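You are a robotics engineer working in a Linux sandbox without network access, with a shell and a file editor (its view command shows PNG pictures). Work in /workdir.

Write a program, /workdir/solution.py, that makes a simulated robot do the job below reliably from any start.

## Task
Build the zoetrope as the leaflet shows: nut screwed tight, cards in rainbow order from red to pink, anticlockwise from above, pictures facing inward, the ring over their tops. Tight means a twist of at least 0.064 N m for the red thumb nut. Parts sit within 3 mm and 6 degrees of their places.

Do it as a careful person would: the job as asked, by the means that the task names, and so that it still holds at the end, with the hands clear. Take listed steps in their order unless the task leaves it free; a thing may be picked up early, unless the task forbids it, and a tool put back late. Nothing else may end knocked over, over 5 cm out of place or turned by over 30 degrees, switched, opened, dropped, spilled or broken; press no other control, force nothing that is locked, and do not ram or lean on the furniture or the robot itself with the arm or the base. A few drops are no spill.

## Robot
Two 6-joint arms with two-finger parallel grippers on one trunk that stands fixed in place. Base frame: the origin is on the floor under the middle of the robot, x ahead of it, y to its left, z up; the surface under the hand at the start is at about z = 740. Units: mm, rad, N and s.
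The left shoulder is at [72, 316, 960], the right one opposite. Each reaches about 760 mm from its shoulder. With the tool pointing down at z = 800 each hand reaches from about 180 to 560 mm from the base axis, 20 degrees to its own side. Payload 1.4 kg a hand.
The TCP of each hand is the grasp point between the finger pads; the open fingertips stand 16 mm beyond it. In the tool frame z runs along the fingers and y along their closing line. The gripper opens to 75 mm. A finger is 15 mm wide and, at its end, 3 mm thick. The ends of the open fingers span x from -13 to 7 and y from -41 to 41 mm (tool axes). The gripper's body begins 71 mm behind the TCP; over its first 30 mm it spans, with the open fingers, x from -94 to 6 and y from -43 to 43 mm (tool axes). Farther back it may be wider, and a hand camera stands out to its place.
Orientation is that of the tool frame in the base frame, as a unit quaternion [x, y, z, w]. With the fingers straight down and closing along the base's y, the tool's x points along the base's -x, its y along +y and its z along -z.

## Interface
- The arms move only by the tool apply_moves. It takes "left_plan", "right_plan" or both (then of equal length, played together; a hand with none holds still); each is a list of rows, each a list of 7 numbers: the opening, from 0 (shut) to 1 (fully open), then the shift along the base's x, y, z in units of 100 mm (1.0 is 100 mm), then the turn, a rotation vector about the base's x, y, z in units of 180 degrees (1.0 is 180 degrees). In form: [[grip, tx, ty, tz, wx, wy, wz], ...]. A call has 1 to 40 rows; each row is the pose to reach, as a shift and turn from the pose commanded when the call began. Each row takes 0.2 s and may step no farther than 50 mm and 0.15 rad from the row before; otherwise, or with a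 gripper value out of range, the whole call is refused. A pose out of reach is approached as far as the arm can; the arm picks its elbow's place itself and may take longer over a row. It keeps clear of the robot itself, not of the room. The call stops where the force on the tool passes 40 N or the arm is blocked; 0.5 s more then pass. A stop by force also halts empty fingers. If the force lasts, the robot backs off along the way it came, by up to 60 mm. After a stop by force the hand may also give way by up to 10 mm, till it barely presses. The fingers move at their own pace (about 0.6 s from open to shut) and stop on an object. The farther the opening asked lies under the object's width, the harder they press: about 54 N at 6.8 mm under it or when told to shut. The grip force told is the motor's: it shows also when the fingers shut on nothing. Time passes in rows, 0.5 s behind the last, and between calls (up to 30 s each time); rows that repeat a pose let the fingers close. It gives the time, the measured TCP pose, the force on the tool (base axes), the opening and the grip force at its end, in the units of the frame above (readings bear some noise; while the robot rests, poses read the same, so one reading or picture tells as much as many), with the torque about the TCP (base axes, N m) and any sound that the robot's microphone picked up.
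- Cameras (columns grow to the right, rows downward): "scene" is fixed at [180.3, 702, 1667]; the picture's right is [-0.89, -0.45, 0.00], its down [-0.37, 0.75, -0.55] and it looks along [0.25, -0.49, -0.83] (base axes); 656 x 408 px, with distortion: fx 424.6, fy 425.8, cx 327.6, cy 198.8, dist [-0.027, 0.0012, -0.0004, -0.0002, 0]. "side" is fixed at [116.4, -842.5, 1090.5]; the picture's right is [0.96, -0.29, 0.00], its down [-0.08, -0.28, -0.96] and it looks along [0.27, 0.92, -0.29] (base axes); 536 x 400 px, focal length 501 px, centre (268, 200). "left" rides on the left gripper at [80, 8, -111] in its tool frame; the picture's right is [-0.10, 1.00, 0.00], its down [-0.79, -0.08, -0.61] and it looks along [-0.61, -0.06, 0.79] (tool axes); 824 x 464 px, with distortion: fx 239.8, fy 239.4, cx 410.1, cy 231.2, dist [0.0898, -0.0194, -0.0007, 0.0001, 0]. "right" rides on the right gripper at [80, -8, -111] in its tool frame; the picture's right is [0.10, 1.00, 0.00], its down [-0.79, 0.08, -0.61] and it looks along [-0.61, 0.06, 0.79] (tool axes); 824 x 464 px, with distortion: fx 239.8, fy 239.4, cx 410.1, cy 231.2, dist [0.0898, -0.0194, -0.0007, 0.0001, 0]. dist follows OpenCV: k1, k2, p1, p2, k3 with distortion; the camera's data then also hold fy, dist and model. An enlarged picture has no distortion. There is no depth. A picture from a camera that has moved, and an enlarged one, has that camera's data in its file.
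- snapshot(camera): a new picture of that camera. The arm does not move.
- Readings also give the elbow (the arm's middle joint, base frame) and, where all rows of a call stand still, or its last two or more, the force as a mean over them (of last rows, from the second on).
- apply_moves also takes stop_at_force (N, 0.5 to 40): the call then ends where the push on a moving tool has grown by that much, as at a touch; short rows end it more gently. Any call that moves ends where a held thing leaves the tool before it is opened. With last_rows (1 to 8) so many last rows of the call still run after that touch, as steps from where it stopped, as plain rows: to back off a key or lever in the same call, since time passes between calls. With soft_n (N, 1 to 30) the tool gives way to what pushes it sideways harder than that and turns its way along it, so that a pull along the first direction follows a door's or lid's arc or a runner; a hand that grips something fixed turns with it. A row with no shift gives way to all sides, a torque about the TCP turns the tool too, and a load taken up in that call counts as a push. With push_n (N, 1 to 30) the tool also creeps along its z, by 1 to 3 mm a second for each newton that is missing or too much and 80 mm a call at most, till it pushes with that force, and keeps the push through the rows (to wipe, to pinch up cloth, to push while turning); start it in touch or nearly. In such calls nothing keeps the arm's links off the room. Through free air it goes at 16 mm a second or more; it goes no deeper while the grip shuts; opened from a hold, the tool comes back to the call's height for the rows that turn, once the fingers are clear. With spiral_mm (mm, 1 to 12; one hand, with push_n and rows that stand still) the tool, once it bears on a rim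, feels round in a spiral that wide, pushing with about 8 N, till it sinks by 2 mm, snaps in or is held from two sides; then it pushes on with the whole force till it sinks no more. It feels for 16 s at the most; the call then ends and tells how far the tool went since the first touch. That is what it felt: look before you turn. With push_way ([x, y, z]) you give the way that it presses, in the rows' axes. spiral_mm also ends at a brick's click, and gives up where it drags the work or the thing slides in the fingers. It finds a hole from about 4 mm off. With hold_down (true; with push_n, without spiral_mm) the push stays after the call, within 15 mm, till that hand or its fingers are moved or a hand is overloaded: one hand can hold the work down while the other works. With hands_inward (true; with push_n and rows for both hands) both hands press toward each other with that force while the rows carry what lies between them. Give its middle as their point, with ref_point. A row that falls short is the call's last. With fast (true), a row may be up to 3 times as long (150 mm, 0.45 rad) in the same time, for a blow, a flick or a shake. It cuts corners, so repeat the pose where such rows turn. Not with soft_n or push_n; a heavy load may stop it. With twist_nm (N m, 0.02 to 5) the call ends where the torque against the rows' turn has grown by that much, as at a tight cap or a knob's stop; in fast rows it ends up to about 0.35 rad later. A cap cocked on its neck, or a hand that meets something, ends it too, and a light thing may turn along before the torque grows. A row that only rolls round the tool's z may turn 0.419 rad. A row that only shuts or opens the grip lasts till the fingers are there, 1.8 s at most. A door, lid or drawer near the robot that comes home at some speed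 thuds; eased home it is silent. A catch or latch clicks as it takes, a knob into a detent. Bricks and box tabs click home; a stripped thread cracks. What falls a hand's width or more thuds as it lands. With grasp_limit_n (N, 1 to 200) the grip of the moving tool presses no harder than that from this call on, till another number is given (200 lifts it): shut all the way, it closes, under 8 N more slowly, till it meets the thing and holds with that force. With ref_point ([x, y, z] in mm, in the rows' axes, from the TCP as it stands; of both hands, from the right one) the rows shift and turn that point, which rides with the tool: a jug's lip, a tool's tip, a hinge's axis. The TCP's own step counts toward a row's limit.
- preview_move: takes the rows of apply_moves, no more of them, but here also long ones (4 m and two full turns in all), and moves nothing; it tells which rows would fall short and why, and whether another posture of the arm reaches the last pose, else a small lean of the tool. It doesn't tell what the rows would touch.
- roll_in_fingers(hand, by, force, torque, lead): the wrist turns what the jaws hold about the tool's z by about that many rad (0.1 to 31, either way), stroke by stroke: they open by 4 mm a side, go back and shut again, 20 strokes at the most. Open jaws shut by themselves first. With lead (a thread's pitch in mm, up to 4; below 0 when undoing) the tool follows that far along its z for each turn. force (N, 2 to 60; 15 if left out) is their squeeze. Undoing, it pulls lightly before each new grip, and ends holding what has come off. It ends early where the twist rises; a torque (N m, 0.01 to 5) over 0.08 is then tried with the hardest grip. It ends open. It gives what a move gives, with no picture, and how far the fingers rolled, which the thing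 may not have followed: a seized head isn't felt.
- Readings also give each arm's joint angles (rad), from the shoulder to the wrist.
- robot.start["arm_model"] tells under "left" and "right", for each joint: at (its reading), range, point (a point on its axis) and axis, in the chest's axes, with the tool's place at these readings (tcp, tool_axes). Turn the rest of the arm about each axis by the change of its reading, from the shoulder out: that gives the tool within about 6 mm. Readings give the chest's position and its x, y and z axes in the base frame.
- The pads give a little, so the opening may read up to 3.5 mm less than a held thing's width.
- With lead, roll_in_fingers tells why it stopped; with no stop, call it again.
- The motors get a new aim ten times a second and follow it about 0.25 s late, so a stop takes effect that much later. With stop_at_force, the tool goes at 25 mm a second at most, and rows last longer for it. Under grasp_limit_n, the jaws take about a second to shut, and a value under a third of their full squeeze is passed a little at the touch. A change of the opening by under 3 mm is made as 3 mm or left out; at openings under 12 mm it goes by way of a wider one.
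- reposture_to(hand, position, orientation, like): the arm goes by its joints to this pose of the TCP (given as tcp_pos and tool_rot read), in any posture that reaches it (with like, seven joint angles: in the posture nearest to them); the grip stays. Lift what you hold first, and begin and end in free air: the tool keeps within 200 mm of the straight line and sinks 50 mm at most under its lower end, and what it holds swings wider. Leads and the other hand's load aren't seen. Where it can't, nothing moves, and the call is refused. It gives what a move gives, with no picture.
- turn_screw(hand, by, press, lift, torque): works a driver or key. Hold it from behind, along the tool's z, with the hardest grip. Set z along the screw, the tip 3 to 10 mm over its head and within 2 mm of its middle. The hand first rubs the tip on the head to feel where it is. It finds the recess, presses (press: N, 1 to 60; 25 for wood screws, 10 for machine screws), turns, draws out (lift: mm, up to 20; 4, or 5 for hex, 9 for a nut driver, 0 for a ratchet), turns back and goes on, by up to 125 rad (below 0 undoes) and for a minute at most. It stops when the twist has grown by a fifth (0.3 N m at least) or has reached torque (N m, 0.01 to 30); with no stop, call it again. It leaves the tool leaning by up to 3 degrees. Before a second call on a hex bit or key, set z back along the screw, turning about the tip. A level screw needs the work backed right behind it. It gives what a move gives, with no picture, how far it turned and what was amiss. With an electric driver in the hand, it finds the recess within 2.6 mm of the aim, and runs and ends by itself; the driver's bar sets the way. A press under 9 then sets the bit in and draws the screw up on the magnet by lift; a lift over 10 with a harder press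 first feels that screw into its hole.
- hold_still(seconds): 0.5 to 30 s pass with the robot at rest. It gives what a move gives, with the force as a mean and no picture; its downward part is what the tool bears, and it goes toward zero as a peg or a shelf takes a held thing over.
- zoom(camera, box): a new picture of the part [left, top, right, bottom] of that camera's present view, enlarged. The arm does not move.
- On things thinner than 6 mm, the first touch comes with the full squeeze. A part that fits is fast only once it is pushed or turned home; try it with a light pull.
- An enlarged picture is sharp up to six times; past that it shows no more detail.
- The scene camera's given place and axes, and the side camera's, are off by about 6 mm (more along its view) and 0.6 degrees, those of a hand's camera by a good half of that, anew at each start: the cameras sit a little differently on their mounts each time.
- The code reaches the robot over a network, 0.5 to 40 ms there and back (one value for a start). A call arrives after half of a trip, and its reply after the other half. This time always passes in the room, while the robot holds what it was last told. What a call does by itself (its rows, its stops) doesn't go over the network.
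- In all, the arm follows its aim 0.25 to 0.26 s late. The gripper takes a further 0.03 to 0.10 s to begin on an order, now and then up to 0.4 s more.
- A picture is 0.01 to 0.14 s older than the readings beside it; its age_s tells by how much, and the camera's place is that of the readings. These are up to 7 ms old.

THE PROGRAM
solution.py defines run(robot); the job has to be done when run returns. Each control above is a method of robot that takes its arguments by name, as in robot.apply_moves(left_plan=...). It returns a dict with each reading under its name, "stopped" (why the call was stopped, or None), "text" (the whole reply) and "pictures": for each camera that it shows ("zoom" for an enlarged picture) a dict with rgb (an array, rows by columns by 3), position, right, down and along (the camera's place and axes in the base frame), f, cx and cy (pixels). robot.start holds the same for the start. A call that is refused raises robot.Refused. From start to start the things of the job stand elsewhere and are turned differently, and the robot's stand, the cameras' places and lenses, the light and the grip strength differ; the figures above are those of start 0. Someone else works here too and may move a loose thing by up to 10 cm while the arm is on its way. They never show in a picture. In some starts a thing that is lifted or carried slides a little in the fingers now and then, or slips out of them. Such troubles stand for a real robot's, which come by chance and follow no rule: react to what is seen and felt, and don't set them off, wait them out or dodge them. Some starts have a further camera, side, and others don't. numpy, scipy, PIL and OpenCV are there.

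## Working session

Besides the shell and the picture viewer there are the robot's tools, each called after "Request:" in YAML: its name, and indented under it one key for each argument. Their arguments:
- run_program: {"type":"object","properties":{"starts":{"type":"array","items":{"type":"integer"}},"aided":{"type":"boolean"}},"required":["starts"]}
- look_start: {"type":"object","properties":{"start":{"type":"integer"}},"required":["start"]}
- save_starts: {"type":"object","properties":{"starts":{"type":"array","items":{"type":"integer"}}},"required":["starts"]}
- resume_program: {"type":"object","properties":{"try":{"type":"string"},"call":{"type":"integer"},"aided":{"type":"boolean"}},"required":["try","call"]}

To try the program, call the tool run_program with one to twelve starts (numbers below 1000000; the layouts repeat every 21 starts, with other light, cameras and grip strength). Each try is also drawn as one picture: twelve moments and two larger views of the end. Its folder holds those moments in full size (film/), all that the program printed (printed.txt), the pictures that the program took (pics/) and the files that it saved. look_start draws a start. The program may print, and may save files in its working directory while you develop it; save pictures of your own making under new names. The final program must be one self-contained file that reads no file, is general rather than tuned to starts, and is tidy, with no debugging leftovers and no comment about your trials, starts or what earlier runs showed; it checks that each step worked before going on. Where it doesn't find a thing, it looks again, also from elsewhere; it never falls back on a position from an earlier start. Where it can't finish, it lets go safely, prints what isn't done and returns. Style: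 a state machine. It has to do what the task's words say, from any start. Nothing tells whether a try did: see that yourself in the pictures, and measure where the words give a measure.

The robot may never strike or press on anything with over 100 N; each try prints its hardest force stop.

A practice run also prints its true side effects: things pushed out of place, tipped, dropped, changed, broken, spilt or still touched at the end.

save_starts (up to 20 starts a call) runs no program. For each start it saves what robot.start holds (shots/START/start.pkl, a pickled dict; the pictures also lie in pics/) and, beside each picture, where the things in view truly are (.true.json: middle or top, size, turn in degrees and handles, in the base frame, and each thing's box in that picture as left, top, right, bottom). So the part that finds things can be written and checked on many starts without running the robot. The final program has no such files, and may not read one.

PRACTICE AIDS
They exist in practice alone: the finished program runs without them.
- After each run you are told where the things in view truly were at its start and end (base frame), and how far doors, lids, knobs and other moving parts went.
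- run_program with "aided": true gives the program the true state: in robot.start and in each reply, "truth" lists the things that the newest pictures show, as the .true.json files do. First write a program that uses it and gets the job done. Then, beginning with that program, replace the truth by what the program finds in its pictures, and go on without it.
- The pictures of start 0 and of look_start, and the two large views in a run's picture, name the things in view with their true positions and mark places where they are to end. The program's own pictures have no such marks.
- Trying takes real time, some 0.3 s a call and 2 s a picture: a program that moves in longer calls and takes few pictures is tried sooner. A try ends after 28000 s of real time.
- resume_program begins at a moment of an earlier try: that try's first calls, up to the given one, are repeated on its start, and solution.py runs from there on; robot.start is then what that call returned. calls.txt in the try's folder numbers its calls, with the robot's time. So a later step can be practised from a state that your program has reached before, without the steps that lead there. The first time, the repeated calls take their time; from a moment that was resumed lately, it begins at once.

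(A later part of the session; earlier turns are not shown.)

```bash
cd /workdir && wc -l src/*.py && ls dev tmp | head -120
```

```text
   120 src/00_head.py
   317 src/10_arm.py
   246 src/20_picture.py
   149 src/25_shapes.py
   123 src/30_chart.py
   137 src/40_calibration.py
   202 src/50_bench.py
   198 src/55_hands.py
   601 src/60_job.py
  2093 total
dev:
base.py
build.py
calls.py
common.py
e1.py
e10.py
e11.py
e12.py
e13.py
e14.py
e15.py
e16.py
e17.py
e18.py
e19.py
e2.py
e20.py
e21.py
e3.py
e4.py
e5.py
e6.py
e7.py
e8.py
e9.py
ed.py
kin.py
kin_core.py
main.py
models.py
off.py
plot.py
ps.py
rec.py
sheet.py
tr.sh
vis.py
x1.py
x2.py
x3.py

tmp:
a.py
c0.txt
c1.py
c2.py
c3.py
c4.py
c5.txt
cal.py
cal2.py
cal_006_start0.pkl
cal_006_start5.pkl
edge.py
f1.py
f2.py
g1.py
g2.py
g3.py
k1.py
kp.py
leaf.png
m.png
m1.png
n1.py
n2.py
n3.py
n4.py
n5.py
o1.py
o2.py
o3.py
o4.py
o5.py
o6.py
o7.py
o8.py
o9.py
prof.out
prof.py
r1.py
rect.py
rows.py
s1.py
s2.py
s3.py
s4.py
sv0.pkl
sv11.pkl
sv13.pkl
sv17.pkl
sv18.pkl
sv3.pkl
v.py
v2.py
v3.py
v4.py
```

```bash
cd /workdir && cat src/00_head.py src/10_arm.py
```

```text
"""Builds the zoetrope of the leaflet with two soft arms and their hand cameras.

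The program surveys the table, calibrates both arms on what it sees, and then runs a
state machine through the leaflet's steps. Every pick and every fit is aimed by a
close look and checked afterwards. Units are mm, rad and N, in the base frame.
"""
import functools
import itertools
import math

import cv2
import numpy as np
from scipy.optimize import linear_sum_assignment
from scipy.spatial import ConvexHull

DEG = math.pi / 180
TABLE = 740.0
UP = np.array([0.0, 0.0, 1.0])


class Trouble(Exception):
    """A step did not work out."""


# ---------------------------------------------------------------- rigid motions

def turn(vector):
    """Rotation matrix of a rotation vector."""
    return cv2.Rodrigues(np.array(vector, float))[0]


def turn_vector(matrix):
    """Rotation vector of a rotation matrix."""
    axis = np.array([matrix[2, 1] - matrix[1, 2], matrix[0, 2] - matrix[2, 0],
                     matrix[1, 0] - matrix[0, 1]]) / 2
    sine, cosine = np.linalg.norm(axis), (np.trace(matrix) - 1) / 2
    if sine < 1e-4 and cosine < 0:
        return cv2.Rodrigues(np.array(matrix))[0].ravel()
    return axis * (math.atan2(sine, cosine) / sine) if sine > 1e-12 else axis


def frame(position=(0, 0, 0), rotation=None):
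    """4 x 4 pose from a position and a rotation matrix."""
    pose = np.eye(4)
    pose[:3, 3] = position
    if rotation is not None:
        pose[:3, :3] = rotation
    return pose


def upright(x, y, z=TABLE, yaw=0.0):
    return frame((x, y, z), turn((0, 0, yaw)))


def inverse(pose):
    return np.linalg.inv(pose)


def carry(pose, points):
    """Points given in a frame, as seen from outside it."""
    return np.asarray(points, float) @ pose[:3, :3].T + pose[:3, 3]


def shifted(pose, shift):
    return frame(shift) @ pose


def raised(pose, height):
    return shifted(pose, height * UP)


def nudge(step):
    """Pose of a small motion given as shift and rotation vector."""
    return frame(step[:3], turn(step[3:6]))


def into_frame(pose):
    """Matrix that turns a small motion of a frame into one of a frame at `pose` within it."""
    rotation, skew = pose[:3, :3].T, np.cross(np.eye(3), pose[:3, 3])
    return np.block([[rotation, -rotation @ skew], [np.zeros((3, 3)), rotation]])


def difference(start, end):
    """Shift and rotation vector from one pose to another, in the outer axes."""
    return np.r_[end[:3, 3] - start[:3, 3], turn_vector(end[:3, :3] @ start[:3, :3].T)]


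def blend(start, end, share):
    step = difference(start, end) * share
    return frame(start[:3, 3] + step[:3], turn(step[3:]) @ start[:3, :3])


def heading(vector):
    return math.atan2(vector[1], vector[0])


def wrap(angle, period=2 * math.pi):
    return (angle + period / 2) % period - period / 2


def apart(a, b):
    """Level distance between two points."""
    return math.hypot(a[0] - b[0], a[1] - b[1])


def lean(pose):
    """Angle between a frame's z and the vertical."""
    return math.acos(min(1.0, pose[2, 2]))


def level(pose, z=None):
    """The upright pose nearest to another."""
    return upright(*pose[:2, 3], pose[2, 3] if z is None else z, heading(pose[:3, 0]))


def tool_axes(facing, tilt=0.0, roll=0.0):
    """Fingers down with the camera looking along `facing`, tips tilted that way, then rolled."""
    return turn((0, 0, facing)) @ turn((0, -tilt, 0)) @ turn((0, 0, roll)) @ np.diag([-1.0, 1, -1])


# ---------------------------------------------------------------- the hand's shape

TIP = 16.0
PAD_X = -1.0
FULL_OPENING = 75.0


class Hull:
    """A convex solid that tells how far points are outside it."""

    def __init__(self, corners):
        self.corners = np.array(corners, float)
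        self.planes = np.unique(ConvexHull(self.corners).equations.round(4), axis=0)

    def distance(self, points):
        return (points @ self.planes[:, :-1].T + self.planes[:, -1]).max(-1)

    def hides(self, eye, points, margin):
        """Which points are behind the solid, grown by a margin, for an eye outside it."""
        start, end = (p @ self.planes[:, :-1].T + self.planes[:, -1] - margin for p in (eye, points))
        crossing = start / (start - end + 1e-9)
        enters = np.where(start > 0, np.where(end < 0, crossing, 1), 0).max(-1)
        return enters < np.where((start <= 0) & (end > 0), crossing, 1).min(-1)


def box_corners(*spans):
    return np.array(list(itertools.product(*spans)), float)


def finger_corners(opening):
    """Corner sets of the tips and roots of both fingers, in the tool frame."""
    sections = [(TIP, -7.1, 2.9), (-11.2, -30.0, 7.8), (-58.0, -70.0, 28.0)]
    levels = [box_corners((back, 5.5), (opening / 2, opening / 2 + thick), (z,))
              for z, back, thick in sections]
    return [np.vstack(levels[i:i + 2]) * (1, side, 1) for side in (-1, 1) for i in (0, 1)]


def body_corners(opening):
    wide = max(45.0, opening / 2 + 30)
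    return box_corners((-94, 7), (-wide, wide), (-101, -57))


@functools.lru_cache(maxsize=None)
def hand_solids(opening):
    """The hand as convex solids: fingers, body, wrist, camera and its bar."""
    rest = [box_corners((-90, 0), (-45, 45), (-260, -100)),
            box_corners((62, 108), (-24, 24), (-140, -96)),
            box_corners((0, 70), (-14, 14), (-130, -108))]
    return [Hull(c) for c in finger_corners(opening) + [body_corners(opening)] + rest]


# ---------------------------------------------------------------- one arm

JOINTS = [0, 1, 3, 4, 5, 6]
LEAST_ELBOW = 0.5
# Spread of the calibration terms: joint zeros, mount shift and turn, sag, camera turn, tool shift.
FAULT_SPREAD = np.r_[[2 * DEG] * 6, [8.0] * 3, [1 * DEG] * 3, [0.5 * DEG] * 3,
                     [0.35 * DEG] * 3, [1.0] * 3]
USUAL_SAG = np.array([0.2, 0.6, 0.5]) * DEG
JOINT_STIFFNESS = np.array([80, 80, 80, 10, 10, 10]) * 1000.0


def quaternion_matrix(quaternion):
    x, y, z, w = np.array(quaternion, float) / np.linalg.norm(quaternion)
    skew = np.array([[0, -z, y], [z, 0, -x], [-y, x, 0]])
    return np.eye(3) + 2 * w * skew + 2 * skew @ skew


def nearest_rotation(matrix):
    u, _, vt = np.linalg.svd(np.array(matrix, float))
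    return u @ vt


class Arm:
    """Kinematics, calibration, motion and camera of one arm.

    `chain` gives poses as the robot reads them, `tool` where the fingers truly are.
    """

    def __init__(self, robot, name):
        self.robot, self.name = robot, name
        model, chest = robot.start["arm_model"][name], np.array(robot.start["chest position"])
        self.zero = np.array(model["at"])[JOINTS]
        self.limits = np.array(model["range"])[JOINTS] + (0.03, -0.03)
        self.limits[2, 0] = LEAST_ELBOW
        self.pivots = np.array(model["point"])[JOINTS] + chest
        self.axes = np.array(model["axis"])[JOINTS]
        self.axes /= np.linalg.norm(self.axes, axis=1)[:, None]
        self.home = frame(model["tcp"] + chest, nearest_rotation(model["tool_axes"]).T)
        self.base = self.pivots[0]
        self.side = math.copysign(1, self.base[1])
        self.faults = np.zeros(len(FAULT_SPREAD))
        self.read(robot.start)
        self.aim, self.grip = self.joints.copy(), self.opening
        self.lens = Picture(robot.start["pictures"][name])
        self.mount = inverse(self.chain(self.joints)[0]) @ self.lens.read_pose
        self.camera_shift = np.zeros(3)
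        self.load, self.hold, self.way_out, self.parked = None, None, None, False
        self.table_tone = np.array([0.1, 0.24, 4.9])

    # -- kinematics

    def chain(self, joints):
        """Tool pose, joint axes and joint points of the ideal arm."""
        pose, axes, pivots = np.eye(4), [], []
        for axis, pivot, angle in zip(self.axes, self.pivots, joints - self.zero):
            axes.append(pose[:3, :3] @ axis)
            pivots.append(carry(pose, pivot))
            rotation = turn(axis * angle)
            pose = pose @ frame(pivot - rotation @ pivot, rotation)
        return pose @ self.home, np.array(axes), np.array(pivots)

    def tool(self, joints, faults=None):
        """True tool pose at these joint readings."""
        faults = self.faults if faults is None else faults
        pivots = self.chain(joints)[2]
        outward = pivots[1, :2] - self.base[:2]
        levers = (pivots[5, :2] - pivots[1:4, :2]) @ outward / np.linalg.norm(outward)
        bent = joints + faults[:6] + np.r_[0, (USUAL_SAG + faults[12:15]) * levers / 400, 0, 0]
        mounting = frame(self.base) @ nudge(faults[6:12]) @ frame(-self.base)
        return mounting @ self.chain(bent)[0] @ frame(faults[18:21])

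    def camera_in_tool(self, faults=None):
        faults = self.faults if faults is None else faults
        return frame(TIP * UP, turn(faults[15:18])) @ shifted(self.mount, self.camera_shift - TIP * UP)

    def solve(self, pose, seed=None, as_read=False):
        """Joint readings that bring the tool to a pose, or None where it is out of reach."""
        joints = self.first_guess(pose) if seed is None else seed.copy()
        weights = np.array([1, 1, 1, 200, 200, 200.0])
        low, high = (-np.inf, np.inf) if as_read else self.limits.T
        last = np.inf
        for count in range(30):
            ideal, axes, pivots = self.chain(joints)
            error = difference(ideal if as_read else self.tool(joints), pose) * weights
            size = np.linalg.norm(error)
            if size < 0.02:
                return joints
            if count > 5 and size > 0.9 * last:
                break
            last = size
            jacobian = np.vstack([np.cross(axes, ideal[:3, 3] - pivots).T, axes.T]) * weights[:, None]
            step = np.linalg.solve(jacobian.T @ jacobian + 9 * np.eye(6), jacobian.T @ error)
            joints = np.clip(joints + step * min(1, 0.5 / np.abs(step).max()), low, high)
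        return joints if as_read else None

    def first_guess(self, pose):
        wrist = carry(pose, (-44, 0, -200))
        joints = np.array([heading(wrist - self.base) * self.axes[0, 2], 0.6, 1.3, 1.0, math.pi / 2, 0])
        ideal, axes, _ = self.chain(joints)
        rest = ideal[:3, :3].T @ pose[:3, :3]
        roll = math.atan2(rest[1, 0] - rest[0, 1], rest[0, 0] + rest[1, 1])
        joints[5] = np.clip(roll * np.sign(axes[5] @ ideal[:3, 2]), -2, 2)
        return joints

    def bearing(self, point):
        return heading(np.asarray(point)[:2] - self.base[:2])

    def distance(self, point):
        return apart(point, self.base)

    def polar(self, bearing, radius, z, tilt=0.0, roll=0.0, swivel=0.0):
        """A tool pose given round the arm's base; `swivel` turns the tilted tool about the vertical."""
        position = (self.base[0] + radius * math.cos(bearing), self.base[1] + radius * math.sin(bearing), z)
        return frame(position, tool_axes(bearing + swivel, tilt, roll))

    # -- readings

    def read(self, reply):
        name = self.name
        pose = frame(reply[name + "_tcp_pos"], quaternion_matrix(reply[name + "_tool_rot"]))
        self.joints = self.solve(pose, np.array(reply[name + "_joint angles"])[JOINTS], as_read=True)
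        self.opening = reply[name + "_opening"]

    @property
    def pose(self):
        return self.tool(self.joints)

    @property
    def aimed(self):
        return self.tool(self.aim)

    # -- motion

    def play(self, path, grip=None, **options):
        """Runs through joint readings, one a row. Tells whether a twist that was asked for stopped it."""
        self.grip = self.grip if grip is None else grip
        for first in range(0, len(path), 40):
            part, origin = path[first:first + 40], self.chain(self.aim)[0]
            steps = [difference(origin, self.chain(joints)[0]) for joints in part]
            rows = [[min(1.0, self.grip / FULL_OPENING), *(s[:3] / 100), *(s[3:] / math.pi)] for s in steps]
            try:
                reply = self.robot.apply_moves(**{self.name + "_plan": np.array(rows).tolist()}, **options)
            except self.robot.Refused as refusal:
                raise Trouble(f"a move of the {self.name} arm was refused: {refusal}") from None
            self.read(reply)
            self.aim = (self.joints if reply["stopped"] else part[-1]).copy()
            if reply["stopped"] and "twist_nm" in options:
                return True
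            if reply["stopped"]:
                raise Trouble(f"the {self.name} arm was stopped: {reply['stopped']}")
        return False

    def paced(self, start, along, count):
        """At least `count` rows along a path from share 0 to 1, eased at both ends."""
        count = max(1, math.ceil(count))
        while True:
            times = np.arange(1, count + 1) / count
            path = [along(t - 0.3 * math.sin(2 * math.pi * t) / (2 * math.pi)) for t in times]
            poses = [self.chain(joints)[0] for joints in [start] + path]
            steps = np.array([difference(a, b) for a, b in zip(poses, poses[1:])])
            if np.linalg.norm(steps[:, :3], axis=1).max() < 48 and np.linalg.norm(steps[:, 3:], axis=1).max() < 0.145:
                return path
            if count > 200:
                raise Trouble(f"the {self.name} arm has no smooth way")
            count = math.ceil(count * 1.2)

    def following(self, poses, seed=None):
        """Joint readings for tool poses that lie close to each other."""
        path = [self.aim if seed is None else seed]
        for pose in poses:
            path.append(self.solve(pose, path[-1]))
            if path[-1] is None:
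                raise Trouble(f"the {self.name} arm cannot reach along its way")
        return path[1:]

    def line(self, goal, pace):
        """Rows of a straight move from the aimed pose; `pace` is in mm a row."""
        start, step = self.aimed, difference(self.aimed, goal)
        count = 1.3 * max(np.linalg.norm(step[:3]) / pace, np.linalg.norm(step[3:]) / min(0.12, pace / 100))
        return self.paced(self.aim, lambda share: self.following([blend(start, goal, share)])[0], count)

    def move(self, goal, pace=12.0, grip=None):
        self.play(self.line(goal, pace), grip)

    def move_by(self, shift, pace=8.0, grip=None):
        self.move(shifted(self.aimed, shift), pace, grip)

    def steer(self, goal, pace=8.0):
        """Moves so that the tool itself, which trails its aim, comes to a pose."""
        step, aimed = difference(self.pose, goal), self.aimed
        self.move(frame(aimed[:3, 3] + step[:3], turn(step[3:]) @ aimed[:3, :3]), pace)

    def settle(self, goal, within=0.8):
        for _ in range(3):
            step = difference(self.pose, goal)
            if np.linalg.norm(step[:3]) < within and np.linalg.norm(step[3:]) < within * DEG:
                return
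            self.steer(goal)

    def swivel(self, axis, in_tool, start, end, pace, grip=None, **options):
        """Turns about the z of a frame, which lies at `in_tool` in the tool; `pace` is in rad a row."""
        angles = np.linspace(start, end, math.ceil(abs(end - start) / pace) + 1)
        poses = [axis @ upright(0, 0, 0, angle) @ inverse(in_tool) for angle in angles]
        approach = self.line(poses[0], 8.0)
        return self.play(approach + self.following(poses[1:], approach[-1]), grip, **options)

    def pressing(self, joints, force):
        """The aim at which the soft joints, held at these readings, press the fingertips on with a force."""
        pose, axes, pivots = self.chain(joints)
        return joints + np.cross(axes, carry(pose, TIP * UP) - pivots) @ force / JOINT_STIFFNESS

    @property
    def held_up(self):
        """How far the tool stands above its aim."""
        return self.pose[2, 3] - self.aimed[2, 3]

    def drawn_in(self, pose, seed=None):
        """Joint readings for a pose, drawn toward the base as far as the reach demands."""
        inward = np.r_[self.base[:2] - pose[:2, 3], 0] / self.distance(pose[:3, 3])
        for pull in range(0, 260, 15):
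            joints = self.solve(shifted(pose, pull * inward), seed)
            if joints is not None:
                return joints
        return self.aim if seed is None else seed

    def above(self, joints, height):
        pose = self.tool(joints)
        return self.drawn_in(raised(pose, height - pose[2, 3]), joints) if height > pose[2, 3] else joints

    def through(self, stations, pace=38.0):
        """Rows from the aimed joint readings by way of others."""
        path = [self.aim]
        for station in stations:
            start = path[-1]
            step = difference(self.chain(start)[0], self.chain(station)[0])
            count = 1.3 * max(np.linalg.norm(step[:3]) / pace, np.linalg.norm(step[3:]) / 0.14)
            if count > 0.01:
                path += self.paced(start, lambda share: start + share * (station - start), count + 1)
        return path[1:]

    def set_grip(self, opening, **options):
        self.play([self.aim], opening, **options)

    # -- camera

    def snapshot(self):
        return self.placed(self.robot.snapshot(camera=self.name)["pictures"][self.name])

    def close_up(self, points):
        """An enlarged picture that holds these points."""
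        seen = carry(inverse(self.pose @ self.camera_in_tool()), points)
        pixels = self.lens.pixels(seen)
        size = np.array([self.lens.width, self.lens.height], float)
        half = size / 2 * np.clip((np.ptp(pixels, axis=0) / size).max(), 1 / 6, 0.8)
        middle = np.clip((pixels.min(0) + pixels.max(0)) / 2, half, size - half)
        box = [int(v) for v in np.r_[middle - half, middle + half].round()]
        return self.placed(self.robot.zoom(camera=self.name, box=box)["pictures"]["zoom"])

    def placed(self, data):
        picture = Picture(data)
        picture.arm, picture.opening = self, self.opening
        picture.joints = self.solve(picture.read_pose @ inverse(self.mount), self.joints, as_read=True)
        picture.locate()
        return picture
```

```bash
cd /workdir && cat src/20_picture.py src/25_shapes.py
```

```text
# ---------------------------------------------------------------- pictures and edges

# Ways in which the colour changes when an outline is crossed outward. Weights that sum
# to zero act on logarithms, so shadows and colour casts do not show in them.
LIGHTER = np.array([1, 1, 1]) / 3
WARMER = np.array([1.0, 0, -1])
LESS_RED = np.array([-1.0, 1, 0])
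WIDEST_VIEW = 1.8


class Picture:
    """A picture from a hand camera, with its lens and its pose."""

    def __init__(self, data):
        self.image = cv2.GaussianBlur(data["rgb"].astype(np.float32), (0, 0), 0.7)
        self.height, self.width = self.image.shape[:2]
        self.read_pose = frame(data["position"], nearest_rotation([data[k] for k in ("right", "down", "along")]).T)
        self.focal = np.array([data["f"], data.get("fy", data["f"])])
        self.centre = np.array([data["cx"], data["cy"]]) - 0.5
        self.distortion = data.get("dist", [0] * 5)

    def locate(self):
        """Works out the true pose and what the hand hides, by the arm's present calibration."""
        in_tool = self.arm.camera_in_tool()
        self.tool = self.arm.tool(self.joints)
        self.pose = self.tool @ in_tool
        self.blind, self.screens = [], []
        for corners in finger_corners(self.opening) + [body_corners(self.opening)]:
            seen = carry(inverse(in_tool), corners)
            self.blind.append(Hull(seen[:, :2] / seen[:, 2:]))

    def screened_by(self, things, subject=None):
        """Leaves out from now on what these things hide. The subject's main body hides nothing."""
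        self.screens = [(solid, inverse(thing.pose) @ self.pose) for thing in things
                        for solid in thing.kind.solids[thing.kind.bodies if thing is subject else 0:]]
        return self

    def pixels(self, seen):
        """Pixel positions of points in the camera's frame."""
        depth = np.maximum(seen[..., 2], 1.0)
        x, y = seen[..., 0] / depth, seen[..., 1] / depth
        k1, k2, p1, p2, k3 = self.distortion
        r2 = x * x + y * y
        capped = np.minimum(r2, WIDEST_VIEW ** 2)
        gain = 1 + capped * (k1 + capped * (k2 + capped * k3))
        bent = [x * gain + 2 * p1 * x * y + p2 * (r2 + 2 * x * x), y * gain + p1 * (r2 + 2 * y * y) + 2 * p2 * x * y]
        return np.stack(bent, -1) * self.focal + self.centre

    def pixel_of(self, point):
        return self.pixels(carry(inverse(self.pose), point))

    def on_table(self, pixel, z=TABLE + 8):
        """The point at a height that shows at a pixel."""
        slopes = np.zeros(2)
        for _ in range(20):
            slopes += (pixel - self.pixels(np.r_[slopes, 1] * 100)) / self.focal * 0.8
        ray = self.pose[:3, :3] @ np.r_[slopes, 1]
        return self.pose[:3, 3] + ray * (z - self.pose[2, 3]) / min(ray[2], -0.05)

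    def shows(self, seen, margin=0.015):
        """Which points in the camera's frame are in the picture and not behind the hand."""
        slopes = seen[..., :2] / np.maximum(seen[..., 2:], 1.0)
        pixels = self.pixels(seen)
        shown = (seen[..., 2] > 20) & (np.linalg.norm(slopes, axis=-1) < WIDEST_VIEW)
        shown &= ((pixels > 3) & (pixels < (self.width - 4, self.height - 4))).all(-1)
        for hull in self.blind if margin is not None else []:
            shown &= hull.distance(slopes) > margin
        for solid, camera in self.screens:
            shown &= ~solid.hides(camera[:3, 3], carry(camera, seen), 1.2)
        return shown

    def sample(self, pixels):
        grid = pixels.reshape(len(pixels), -1, 2).astype(np.float32)
        colours = cv2.remap(self.image, grid, None, cv2.INTER_LINEAR, borderMode=cv2.BORDER_REPLICATE)
        return colours.reshape(*pixels.shape[:-1], 3)

    def colours(self, points):
        """Logarithmic colours at points of the room, and which of them are in view."""
        seen = carry(inverse(self.pose), points)
        return np.log(self.sample(self.pixels(seen)) + 6), self.shows(seen)

    def edge_offsets(self, pixels, normals, change, reach):
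        """Distance to the best edge along each normal, and that edge's strength."""
        places = np.arange(-reach - 1.5, reach + 1.51, 0.5)
        across = pixels[:, None] + places[None, :, None] * normals[:, None]
        along = (normals[:, ::-1] * (1, -1))[:, None]
        profile = sum(self.sample(across + k * along) for k in (-1, 0, 1)) / 3
        if abs(change.sum()) < 1e-6:
            signal = np.log(profile + 10) @ change
        else:
            signal = profile @ change
            signal /= np.abs(signal).max(1, keepdims=True) + 10
        slope, places = (signal[:, 3:] - signal[:, :-3]) / 1.5, (places[3:] + places[:-3]) / 2
        before, peak, after = slope[:, :-2], slope[:, 1:-1], slope[:, 2:]
        strength = np.where((peak >= before) & (peak >= after), peak, 0)
        offsets = places[1:-1] + 0.25 * (before - after) / np.minimum(before - 2 * peak + after, -1e-9)
        best = np.arange(len(pixels)), np.argmax(strength * np.exp(-0.5 * (places[1:-1] / (1.2 * reach)) ** 2), 1)
        return offsets[best], strength[best]


class Outline:
    """Points on an edge of a thing, their tangents, a point on the inner side, and the colour change."""

    def __init__(self, points, tangents, inner, change):
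        self.points, self.change = np.array(points, float), change
        self.tangents = np.broadcast_to(np.array(tangents, float), self.points.shape)
        self.inner = np.broadcast_to(np.array(inner, float), self.points.shape)

    def only(self, keep):
        return Outline(self.points[keep], self.tangents[keep], self.inner[keep], self.change)


def joined(outlines):
    parts = [np.vstack([getattr(o, key) for o in outlines]) for key in ("points", "tangents", "inner")]
    return Outline(*parts, outlines[0].change)


def segment(start, end, count, inner, change, margin=0.1):
    start, end = np.array(start, float), np.array(end, float)
    shares = np.linspace(margin, 1 - margin, count)[:, None] if count > 1 else np.array([[0.5]])
    return Outline(start + shares * (end - start), (end - start) / np.linalg.norm(end - start), inner, change)


def ring_points(radius, z, count, phase=0.0):
    angles = phase + (np.arange(count) + 0.5) * 2 * math.pi / count
    return np.c_[radius * np.cos(angles), radius * np.sin(angles), np.broadcast_to(z, count)]


def circle(radius, z, count, change):
    points = ring_points(radius, z, count)
    return Outline(points, np.cross(UP, points) / radius, (0, 0, z), change)


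def turned(profile, eye, count, change):
    """Contour of a turned shape. Its profile runs up the outside, as corners (radius, z)."""
    profile, parts = np.array(profile, float), []
    spokes = ring_points(1, 0, count, heading(eye))
    runs = np.diff(profile, axis=0)
    normals = [run[1] * spokes - run[0] * UP for run in runs / np.linalg.norm(runs, axis=1)[:, None]]
    for (radius, z), before, after in zip(profile[1:], normals, normals[1:]):
        points = radius * spokes + z * UP
        on_contour = ((eye - points) * before).sum(1) * ((eye - points) * after).sum(1) < 0
        parts.append(Outline(points, np.cross(UP, spokes), points - before - after, change).only(on_contour))
    return joined(parts)


def box_contour(size, eye, counts, change, odd_face=None):
    """Contour of a box that stands on the origin, leaving out a face of another colour."""
    half = np.array(size) / 2
    middle, parts = half * UP, []
    faces = {(axis, side): side * half[axis] * np.eye(3)[axis] for axis in range(3) for side in (-1, 1)}
    shown = [(axis, side) for axis, side in faces
             if side * (eye - middle)[axis] > half[axis] and (axis, side) != odd_face]
    for face, other in itertools.product(shown, faces):
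        if other not in shown and other[0] != face[0]:
            axis = 3 - face[0] - other[0]
            point, run = middle + faces[face] + faces[other], faces[axis, 1]
            parts.append(segment(point - run, point + run, counts[axis], middle + faces[face], change,
                                 0.05 if half[axis] > 5 else 0.35))
    return joined(parts)


class Sighting:
    """Points of one thing, and the lines in one picture on which they were seen."""

    def __init__(self, picture, points, targets, normals, expected=0):
        self.picture, self.expected = picture, expected
        self.points, self.targets, self.normals = points, targets, normals

    @classmethod
    def of_edges(cls, picture, in_camera, outlines, reach, margin=0.015):
        found, expected = [(np.zeros((0, 3)), np.zeros((0, 2)), np.zeros((0, 2)))], 0
        for outline in outlines(inverse(in_camera)[:3, 3]):
            outline = outline.only(picture.shows(carry(in_camera, outline.points), margin))
            if not len(outline.points):
                continue
            expected += len(outline.points)
            pixels, ahead, inner = (picture.pixels(carry(in_camera, p)) for p in (
                outline.points, outline.points + 0.2 * outline.tangents, outline.inner))
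            normals = (ahead - pixels)[:, ::-1] * (1, -1)
            normals /= np.linalg.norm(normals, axis=1)[:, None] + 1e-9
            normals *= np.sign(((pixels - inner) * normals).sum(1))[:, None]
            offsets, strength = picture.edge_offsets(pixels, normals, outline.change, reach)
            keep = strength > 0.018
            found.append((outline.points[keep], (pixels + offsets[:, None] * normals)[keep], normals[keep]))
        return cls(picture, *(np.vstack(part) for part in zip(*found)), expected)

    @classmethod
    def of_middle(cls, picture, pixel):
        return cls(picture, np.array([8 * UP] * 2), np.array([pixel] * 2), np.eye(2))

    def misses(self, in_camera, shift=0.0):
        return ((self.picture.pixels(carry(in_camera, self.points) + shift) - self.targets) * self.normals).sum(1)

    def normal_equations(self, in_camera, tolerance):
        """Robust least squares for a small motion of the thing in its own frame."""
        misses = self.misses(in_camera)
        slopes = np.stack([self.misses(in_camera, 0.05 * in_camera[:3, k]) - misses for k in range(3)], 1) / 0.05
        jacobian = np.c_[slopes, np.cross(self.points, slopes)]
        weights = 1 / (1 + (misses / tolerance) ** 2) ** 2 / (1 + len(misses) / 30) / max(0.4, tolerance / 2) ** 2
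        return jacobian.T @ (jacobian * weights[:, None]), jacobian.T @ (misses * weights)

    def hits(self, in_camera, within):
        return int((np.abs(self.misses(in_camera)) < within).sum())


class Fit:
    """Pose of a thing by its edges, from a guess that is good to `spread` along the thing's axes.

    The edges are sought within `reach` mm of the guess, then of places round it. `share` is
    the part of them that was met.
    """

    def __init__(self, picture, guess, outlines, spread, reach, margin=0.015, camera=None, pivot=(0, 0, 0)):
        in_camera = inverse(picture.pose if camera is None else camera) @ guess
        middle = np.vstack([outline.points for outline in outlines(inverse(in_camera)[:3, 3])]).mean(0)
        scale = picture.focal[0] / np.linalg.norm(carry(in_camera, middle))
        scaled = into_frame(frame(pivot)) / np.array(spread, float)[:, None]
        prior, self.share = scaled.T @ scaled, -1.0
        for start in [np.zeros(3), *ring_points(reach, 0, 8, math.pi / 8)]:
            step = np.r_[start @ in_camera[:3, :3], 0, 0, 0]
            for pixels in np.geomspace(max(3.0, reach * scale * (0.6 if start.any() else 1)), 2.5, 5):
                sighting = Sighting.of_edges(picture, in_camera @ nudge(step), outlines, pixels, margin)
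                for tolerance in (pixels, pixels / 2, pixels / 3):
                    matrix, vector = sighting.normal_equations(in_camera @ nudge(step), tolerance)
                    step = step - np.linalg.solve(matrix + prior, vector + prior @ step)
            share = sighting.hits(in_camera @ nudge(step), max(1.2, 0.3 * scale)) / max(8, sighting.expected)
            if share > self.share + 0.08:
                self.pose, self.step, self.share = guess @ nudge(step), step, share
            if self.share > 0.85:
                break


def finger_outlines(opening):
    """Contour of both fingers as their own camera sees them."""
    parts = []
    for side in (-1, 1):
        def at(x, thick, z):
            return x, side * (opening / 2 + thick), z
        runs = [(at(5.44, 0.6, TIP), at(5.44, 2.2, TIP), 3), (at(5.44, 2.78, TIP), at(5.37, 7.67, -11.2), 10),
                (at(5.37, 7.67, -11.2), at(5.45, 21.73, -45), 8), (at(4.5, 0, TIP), at(-6, 0, 15.9), 5),
                (at(-7.05, 0, 15.87), at(-30.3, 0.52, -12), 10)]
        parts += [segment(a, b, count, at(0, 2, -5), LIGHTER) for a, b, count in runs]
    return lambda eye: [joined(parts)]


# ---------------------------------------------------------------- the parts' shapes
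# Each part's frame has its origin under its middle and z up. A card's picture faces its y.

SLOT_APOTHEM, SLOT_LENGTH, SLOT_WIDTH, SLOT_DEPTH, DISC_TOP = 67.1, 46.6, 3.2, 15.0, 17.9
RACK_SIZE, RACK_SLOTS, RACK_FLOOR = (270.0, 50.0, 18.0), (-99.0, -33.0, 33.0, 99.0), 5.0
CARD_SIZE = (46.0, 2.75, 85.0)
SPINDLE_TIP = 115.0


def stand_outlines(eye):
    return [turned([(0, 0), (60.8, 0), (62, 1.2), (62, 12.4), (60.8, 13.6), (14, 28)], eye, 48, -WARMER)]


def turntable_outlines(eye):
    return [turned([(0, 0), (76, 0), (77, 1), (77, 16.8), (75.9, 17.9), (0, 17.9)], eye, 48, WARMER)]


def slot_pose(index):
    """A slot's mouth in the turntable's frame, turned as its card is to stand."""
    return upright(0, 0, DISC_TOP, index * math.pi / 4) @ upright(SLOT_APOTHEM, 0, 0, math.pi / 2)


def slot_outlines(indices):
    corners = np.array([(-1, -1, 0), (1, -1, 0), (1, 1, 0), (-1, 1, 0)]) * (SLOT_LENGTH / 2, SLOT_WIDTH / 2, 0)
    outline = joined([segment(*carry(slot_pose(index), corners[[i, i - 1]]), (2, 8)[i % 2], slot_pose(index)[:3, 3],
                              LIGHTER, (0.35, 0.04)[i % 2]) for index in indices for i in range(4)])
    return lambda eye: [outline]


def ring_outlines(eye):
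    return [turned([(68, 0), (79, 0), (79.5, 0.5), (79.5, 15), (78.5, 16), (59.5, 16), (58.6, 15.1), (58.6, 0),
                    (68, 0)], eye, 48, LIGHTER)]


def collar_outlines(eye):
    return [turned([(0, 0), (10.1, 0), (10.75, 0.65), (10.75, 11.35), (10.1, 12), (0, 12)], eye, 24, -WARMER)]


def nut_outlines(eye):
    return [turned([(0, 4.7), (13.35, 4.7), (13.35, 12.9), (12.65, 14), (0, 14)], eye, 64, LESS_RED)]


def rack_outlines(eye):
    return [box_contour(RACK_SIZE, eye, (16, 4, 2), -WARMER)]


def card_outlines(change):
    return lambda eye: [box_contour(CARD_SIZE, eye, (10, 3, 16), change, (1, 1))]


def drum(*profile):
    """A convex turned shape, given its corners as (radius, z)."""
    return Hull(np.vstack([ring_points(1.02 * radius, z, 16) for radius, z in profile]))


def block(length, width, height):
    return Hull(box_corners((-length / 2, length / 2), (-width / 2, width / 2), (0, height)))


def hoop(inner, outer, height):
    """A ring as convex pieces."""
    rims = [ring_points(radius, z, 12) for radius in (inner, 1.03 * outer) for z in (0, height)]
    return [Hull([rim[i - k] for rim in rims for k in (0, 1)]) for i in range(12)]


def lathe(*profile):
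    """Points on a turned shape, given its corners as (radius, z)."""
    points = []
    for start, end in zip(profile, profile[1:]):
        for radius, z in np.linspace(start, end, 2 + int(math.dist(start, end) / 8)):
            points.append(ring_points(radius, z, max(6, int(radius))))
    return np.vstack(points)


def slab(length, width, height):
    """Points on the top and the sides of a box that stands on the origin."""
    spans = [np.linspace(low, high, 2 + int((high - low) / 8))
             for low, high in ((-length / 2, length / 2), (-width / 2, width / 2), (0, height))]
    points = box_corners(*spans)
    return points[(np.abs(points) >= np.array([length / 2, width / 2, height]) - 0.01).any(1)]


class Kind:
    """How a kind of thing looks and how it is held.

    The first `bodies` of its solids carry its outlines. The fingers close on `width`,
    with their tips at the height `floor`.
    """

    def __init__(self, material, radii, outlines, surface, solids, width=0.0, floor=0.0, bodies=1):
        self.material, (self.inner, self.outer) = material, radii
        self.outlines, self.surface, self.solids, self.bodies = outlines, surface, solids, bodies
        self.width, self.floor = width, floor
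        self.height = surface[:, 2].max()
        self.corners = np.vstack([solid.corners for solid in solids])


KINDS = {
    "stand": Kind("wood", (0, 62), stand_outlines,
                  lathe((62, 0), (62, 13), (14, 28), (14, 40), (4, 40), (4, SPINDLE_TIP)),
                  [drum((62, 0), (62, 13), (14, 28)), drum((14, 28), (14, 40)), drum((4, 40), (4, SPINDLE_TIP))],
                  8, 75),
    "turntable": Kind("white", (0, 77), turntable_outlines, lathe((77, 0), (77, 18), (16, 18), (16, 40), (4, 40)),
                      [drum((77, 0), (77, 18)), drum((16, 18), (16, 40))], 32, 22),
    "ring": Kind("black", (58, 80), ring_outlines, lathe((58, 0), (58, 16), (80, 16), (80, 0)),
                 hoop(58, 80, 16), 21, 3, bodies=12),
    "collar": Kind("brass", (3, 11), collar_outlines, lathe((11, 0), (11, 12), (4, 12)),
                   [drum((11, 0), (11, 12))], 22, 3),
    "nut": Kind("red", (0, 14), nut_outlines, lathe((9, 0), (14, 4), (14, 14), (3, 14)),
                [drum((9, 0), (14, 4), (14, 14))], 28, 4),
    "rack": Kind("wood", (0, 137), rack_outlines, slab(*RACK_SIZE), [block(*RACK_SIZE)]),
    "card": Kind(None, (0, 23), None, slab(*CARD_SIZE), [block(*CARD_SIZE)], 3, 65),
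}


class Thing:
    """A thing and its pose. The things of one `group` stand on each other and move as one."""

    def __init__(self, name, pose):
        self.name, self.kind, self.pose = name, KINDS[name], pose
        self.label, self.colour, self.group = name, None, [self]

    @property
    def place(self):
        return self.pose[:3, 3]

    @property
    def resting(self):
        """Its pose, set upright on the table."""
        return level(self.pose, TABLE)

    @property
    def surface(self):
        return carry(self.pose, self.kind.surface)

    def move_to(self, pose):
        motion = pose @ inverse(self.pose)
        for member in self.group:
            member.pose = motion @ member.pose

    def leave(self):
        self.group.remove(self)
        self.group = [self]

    def join(self, other, pose):
        """Comes to stand on another thing, at a pose in that one's frame."""
        self.leave()
        self.pose, self.group = other.pose @ pose, other.group
        self.group.append(self)
```

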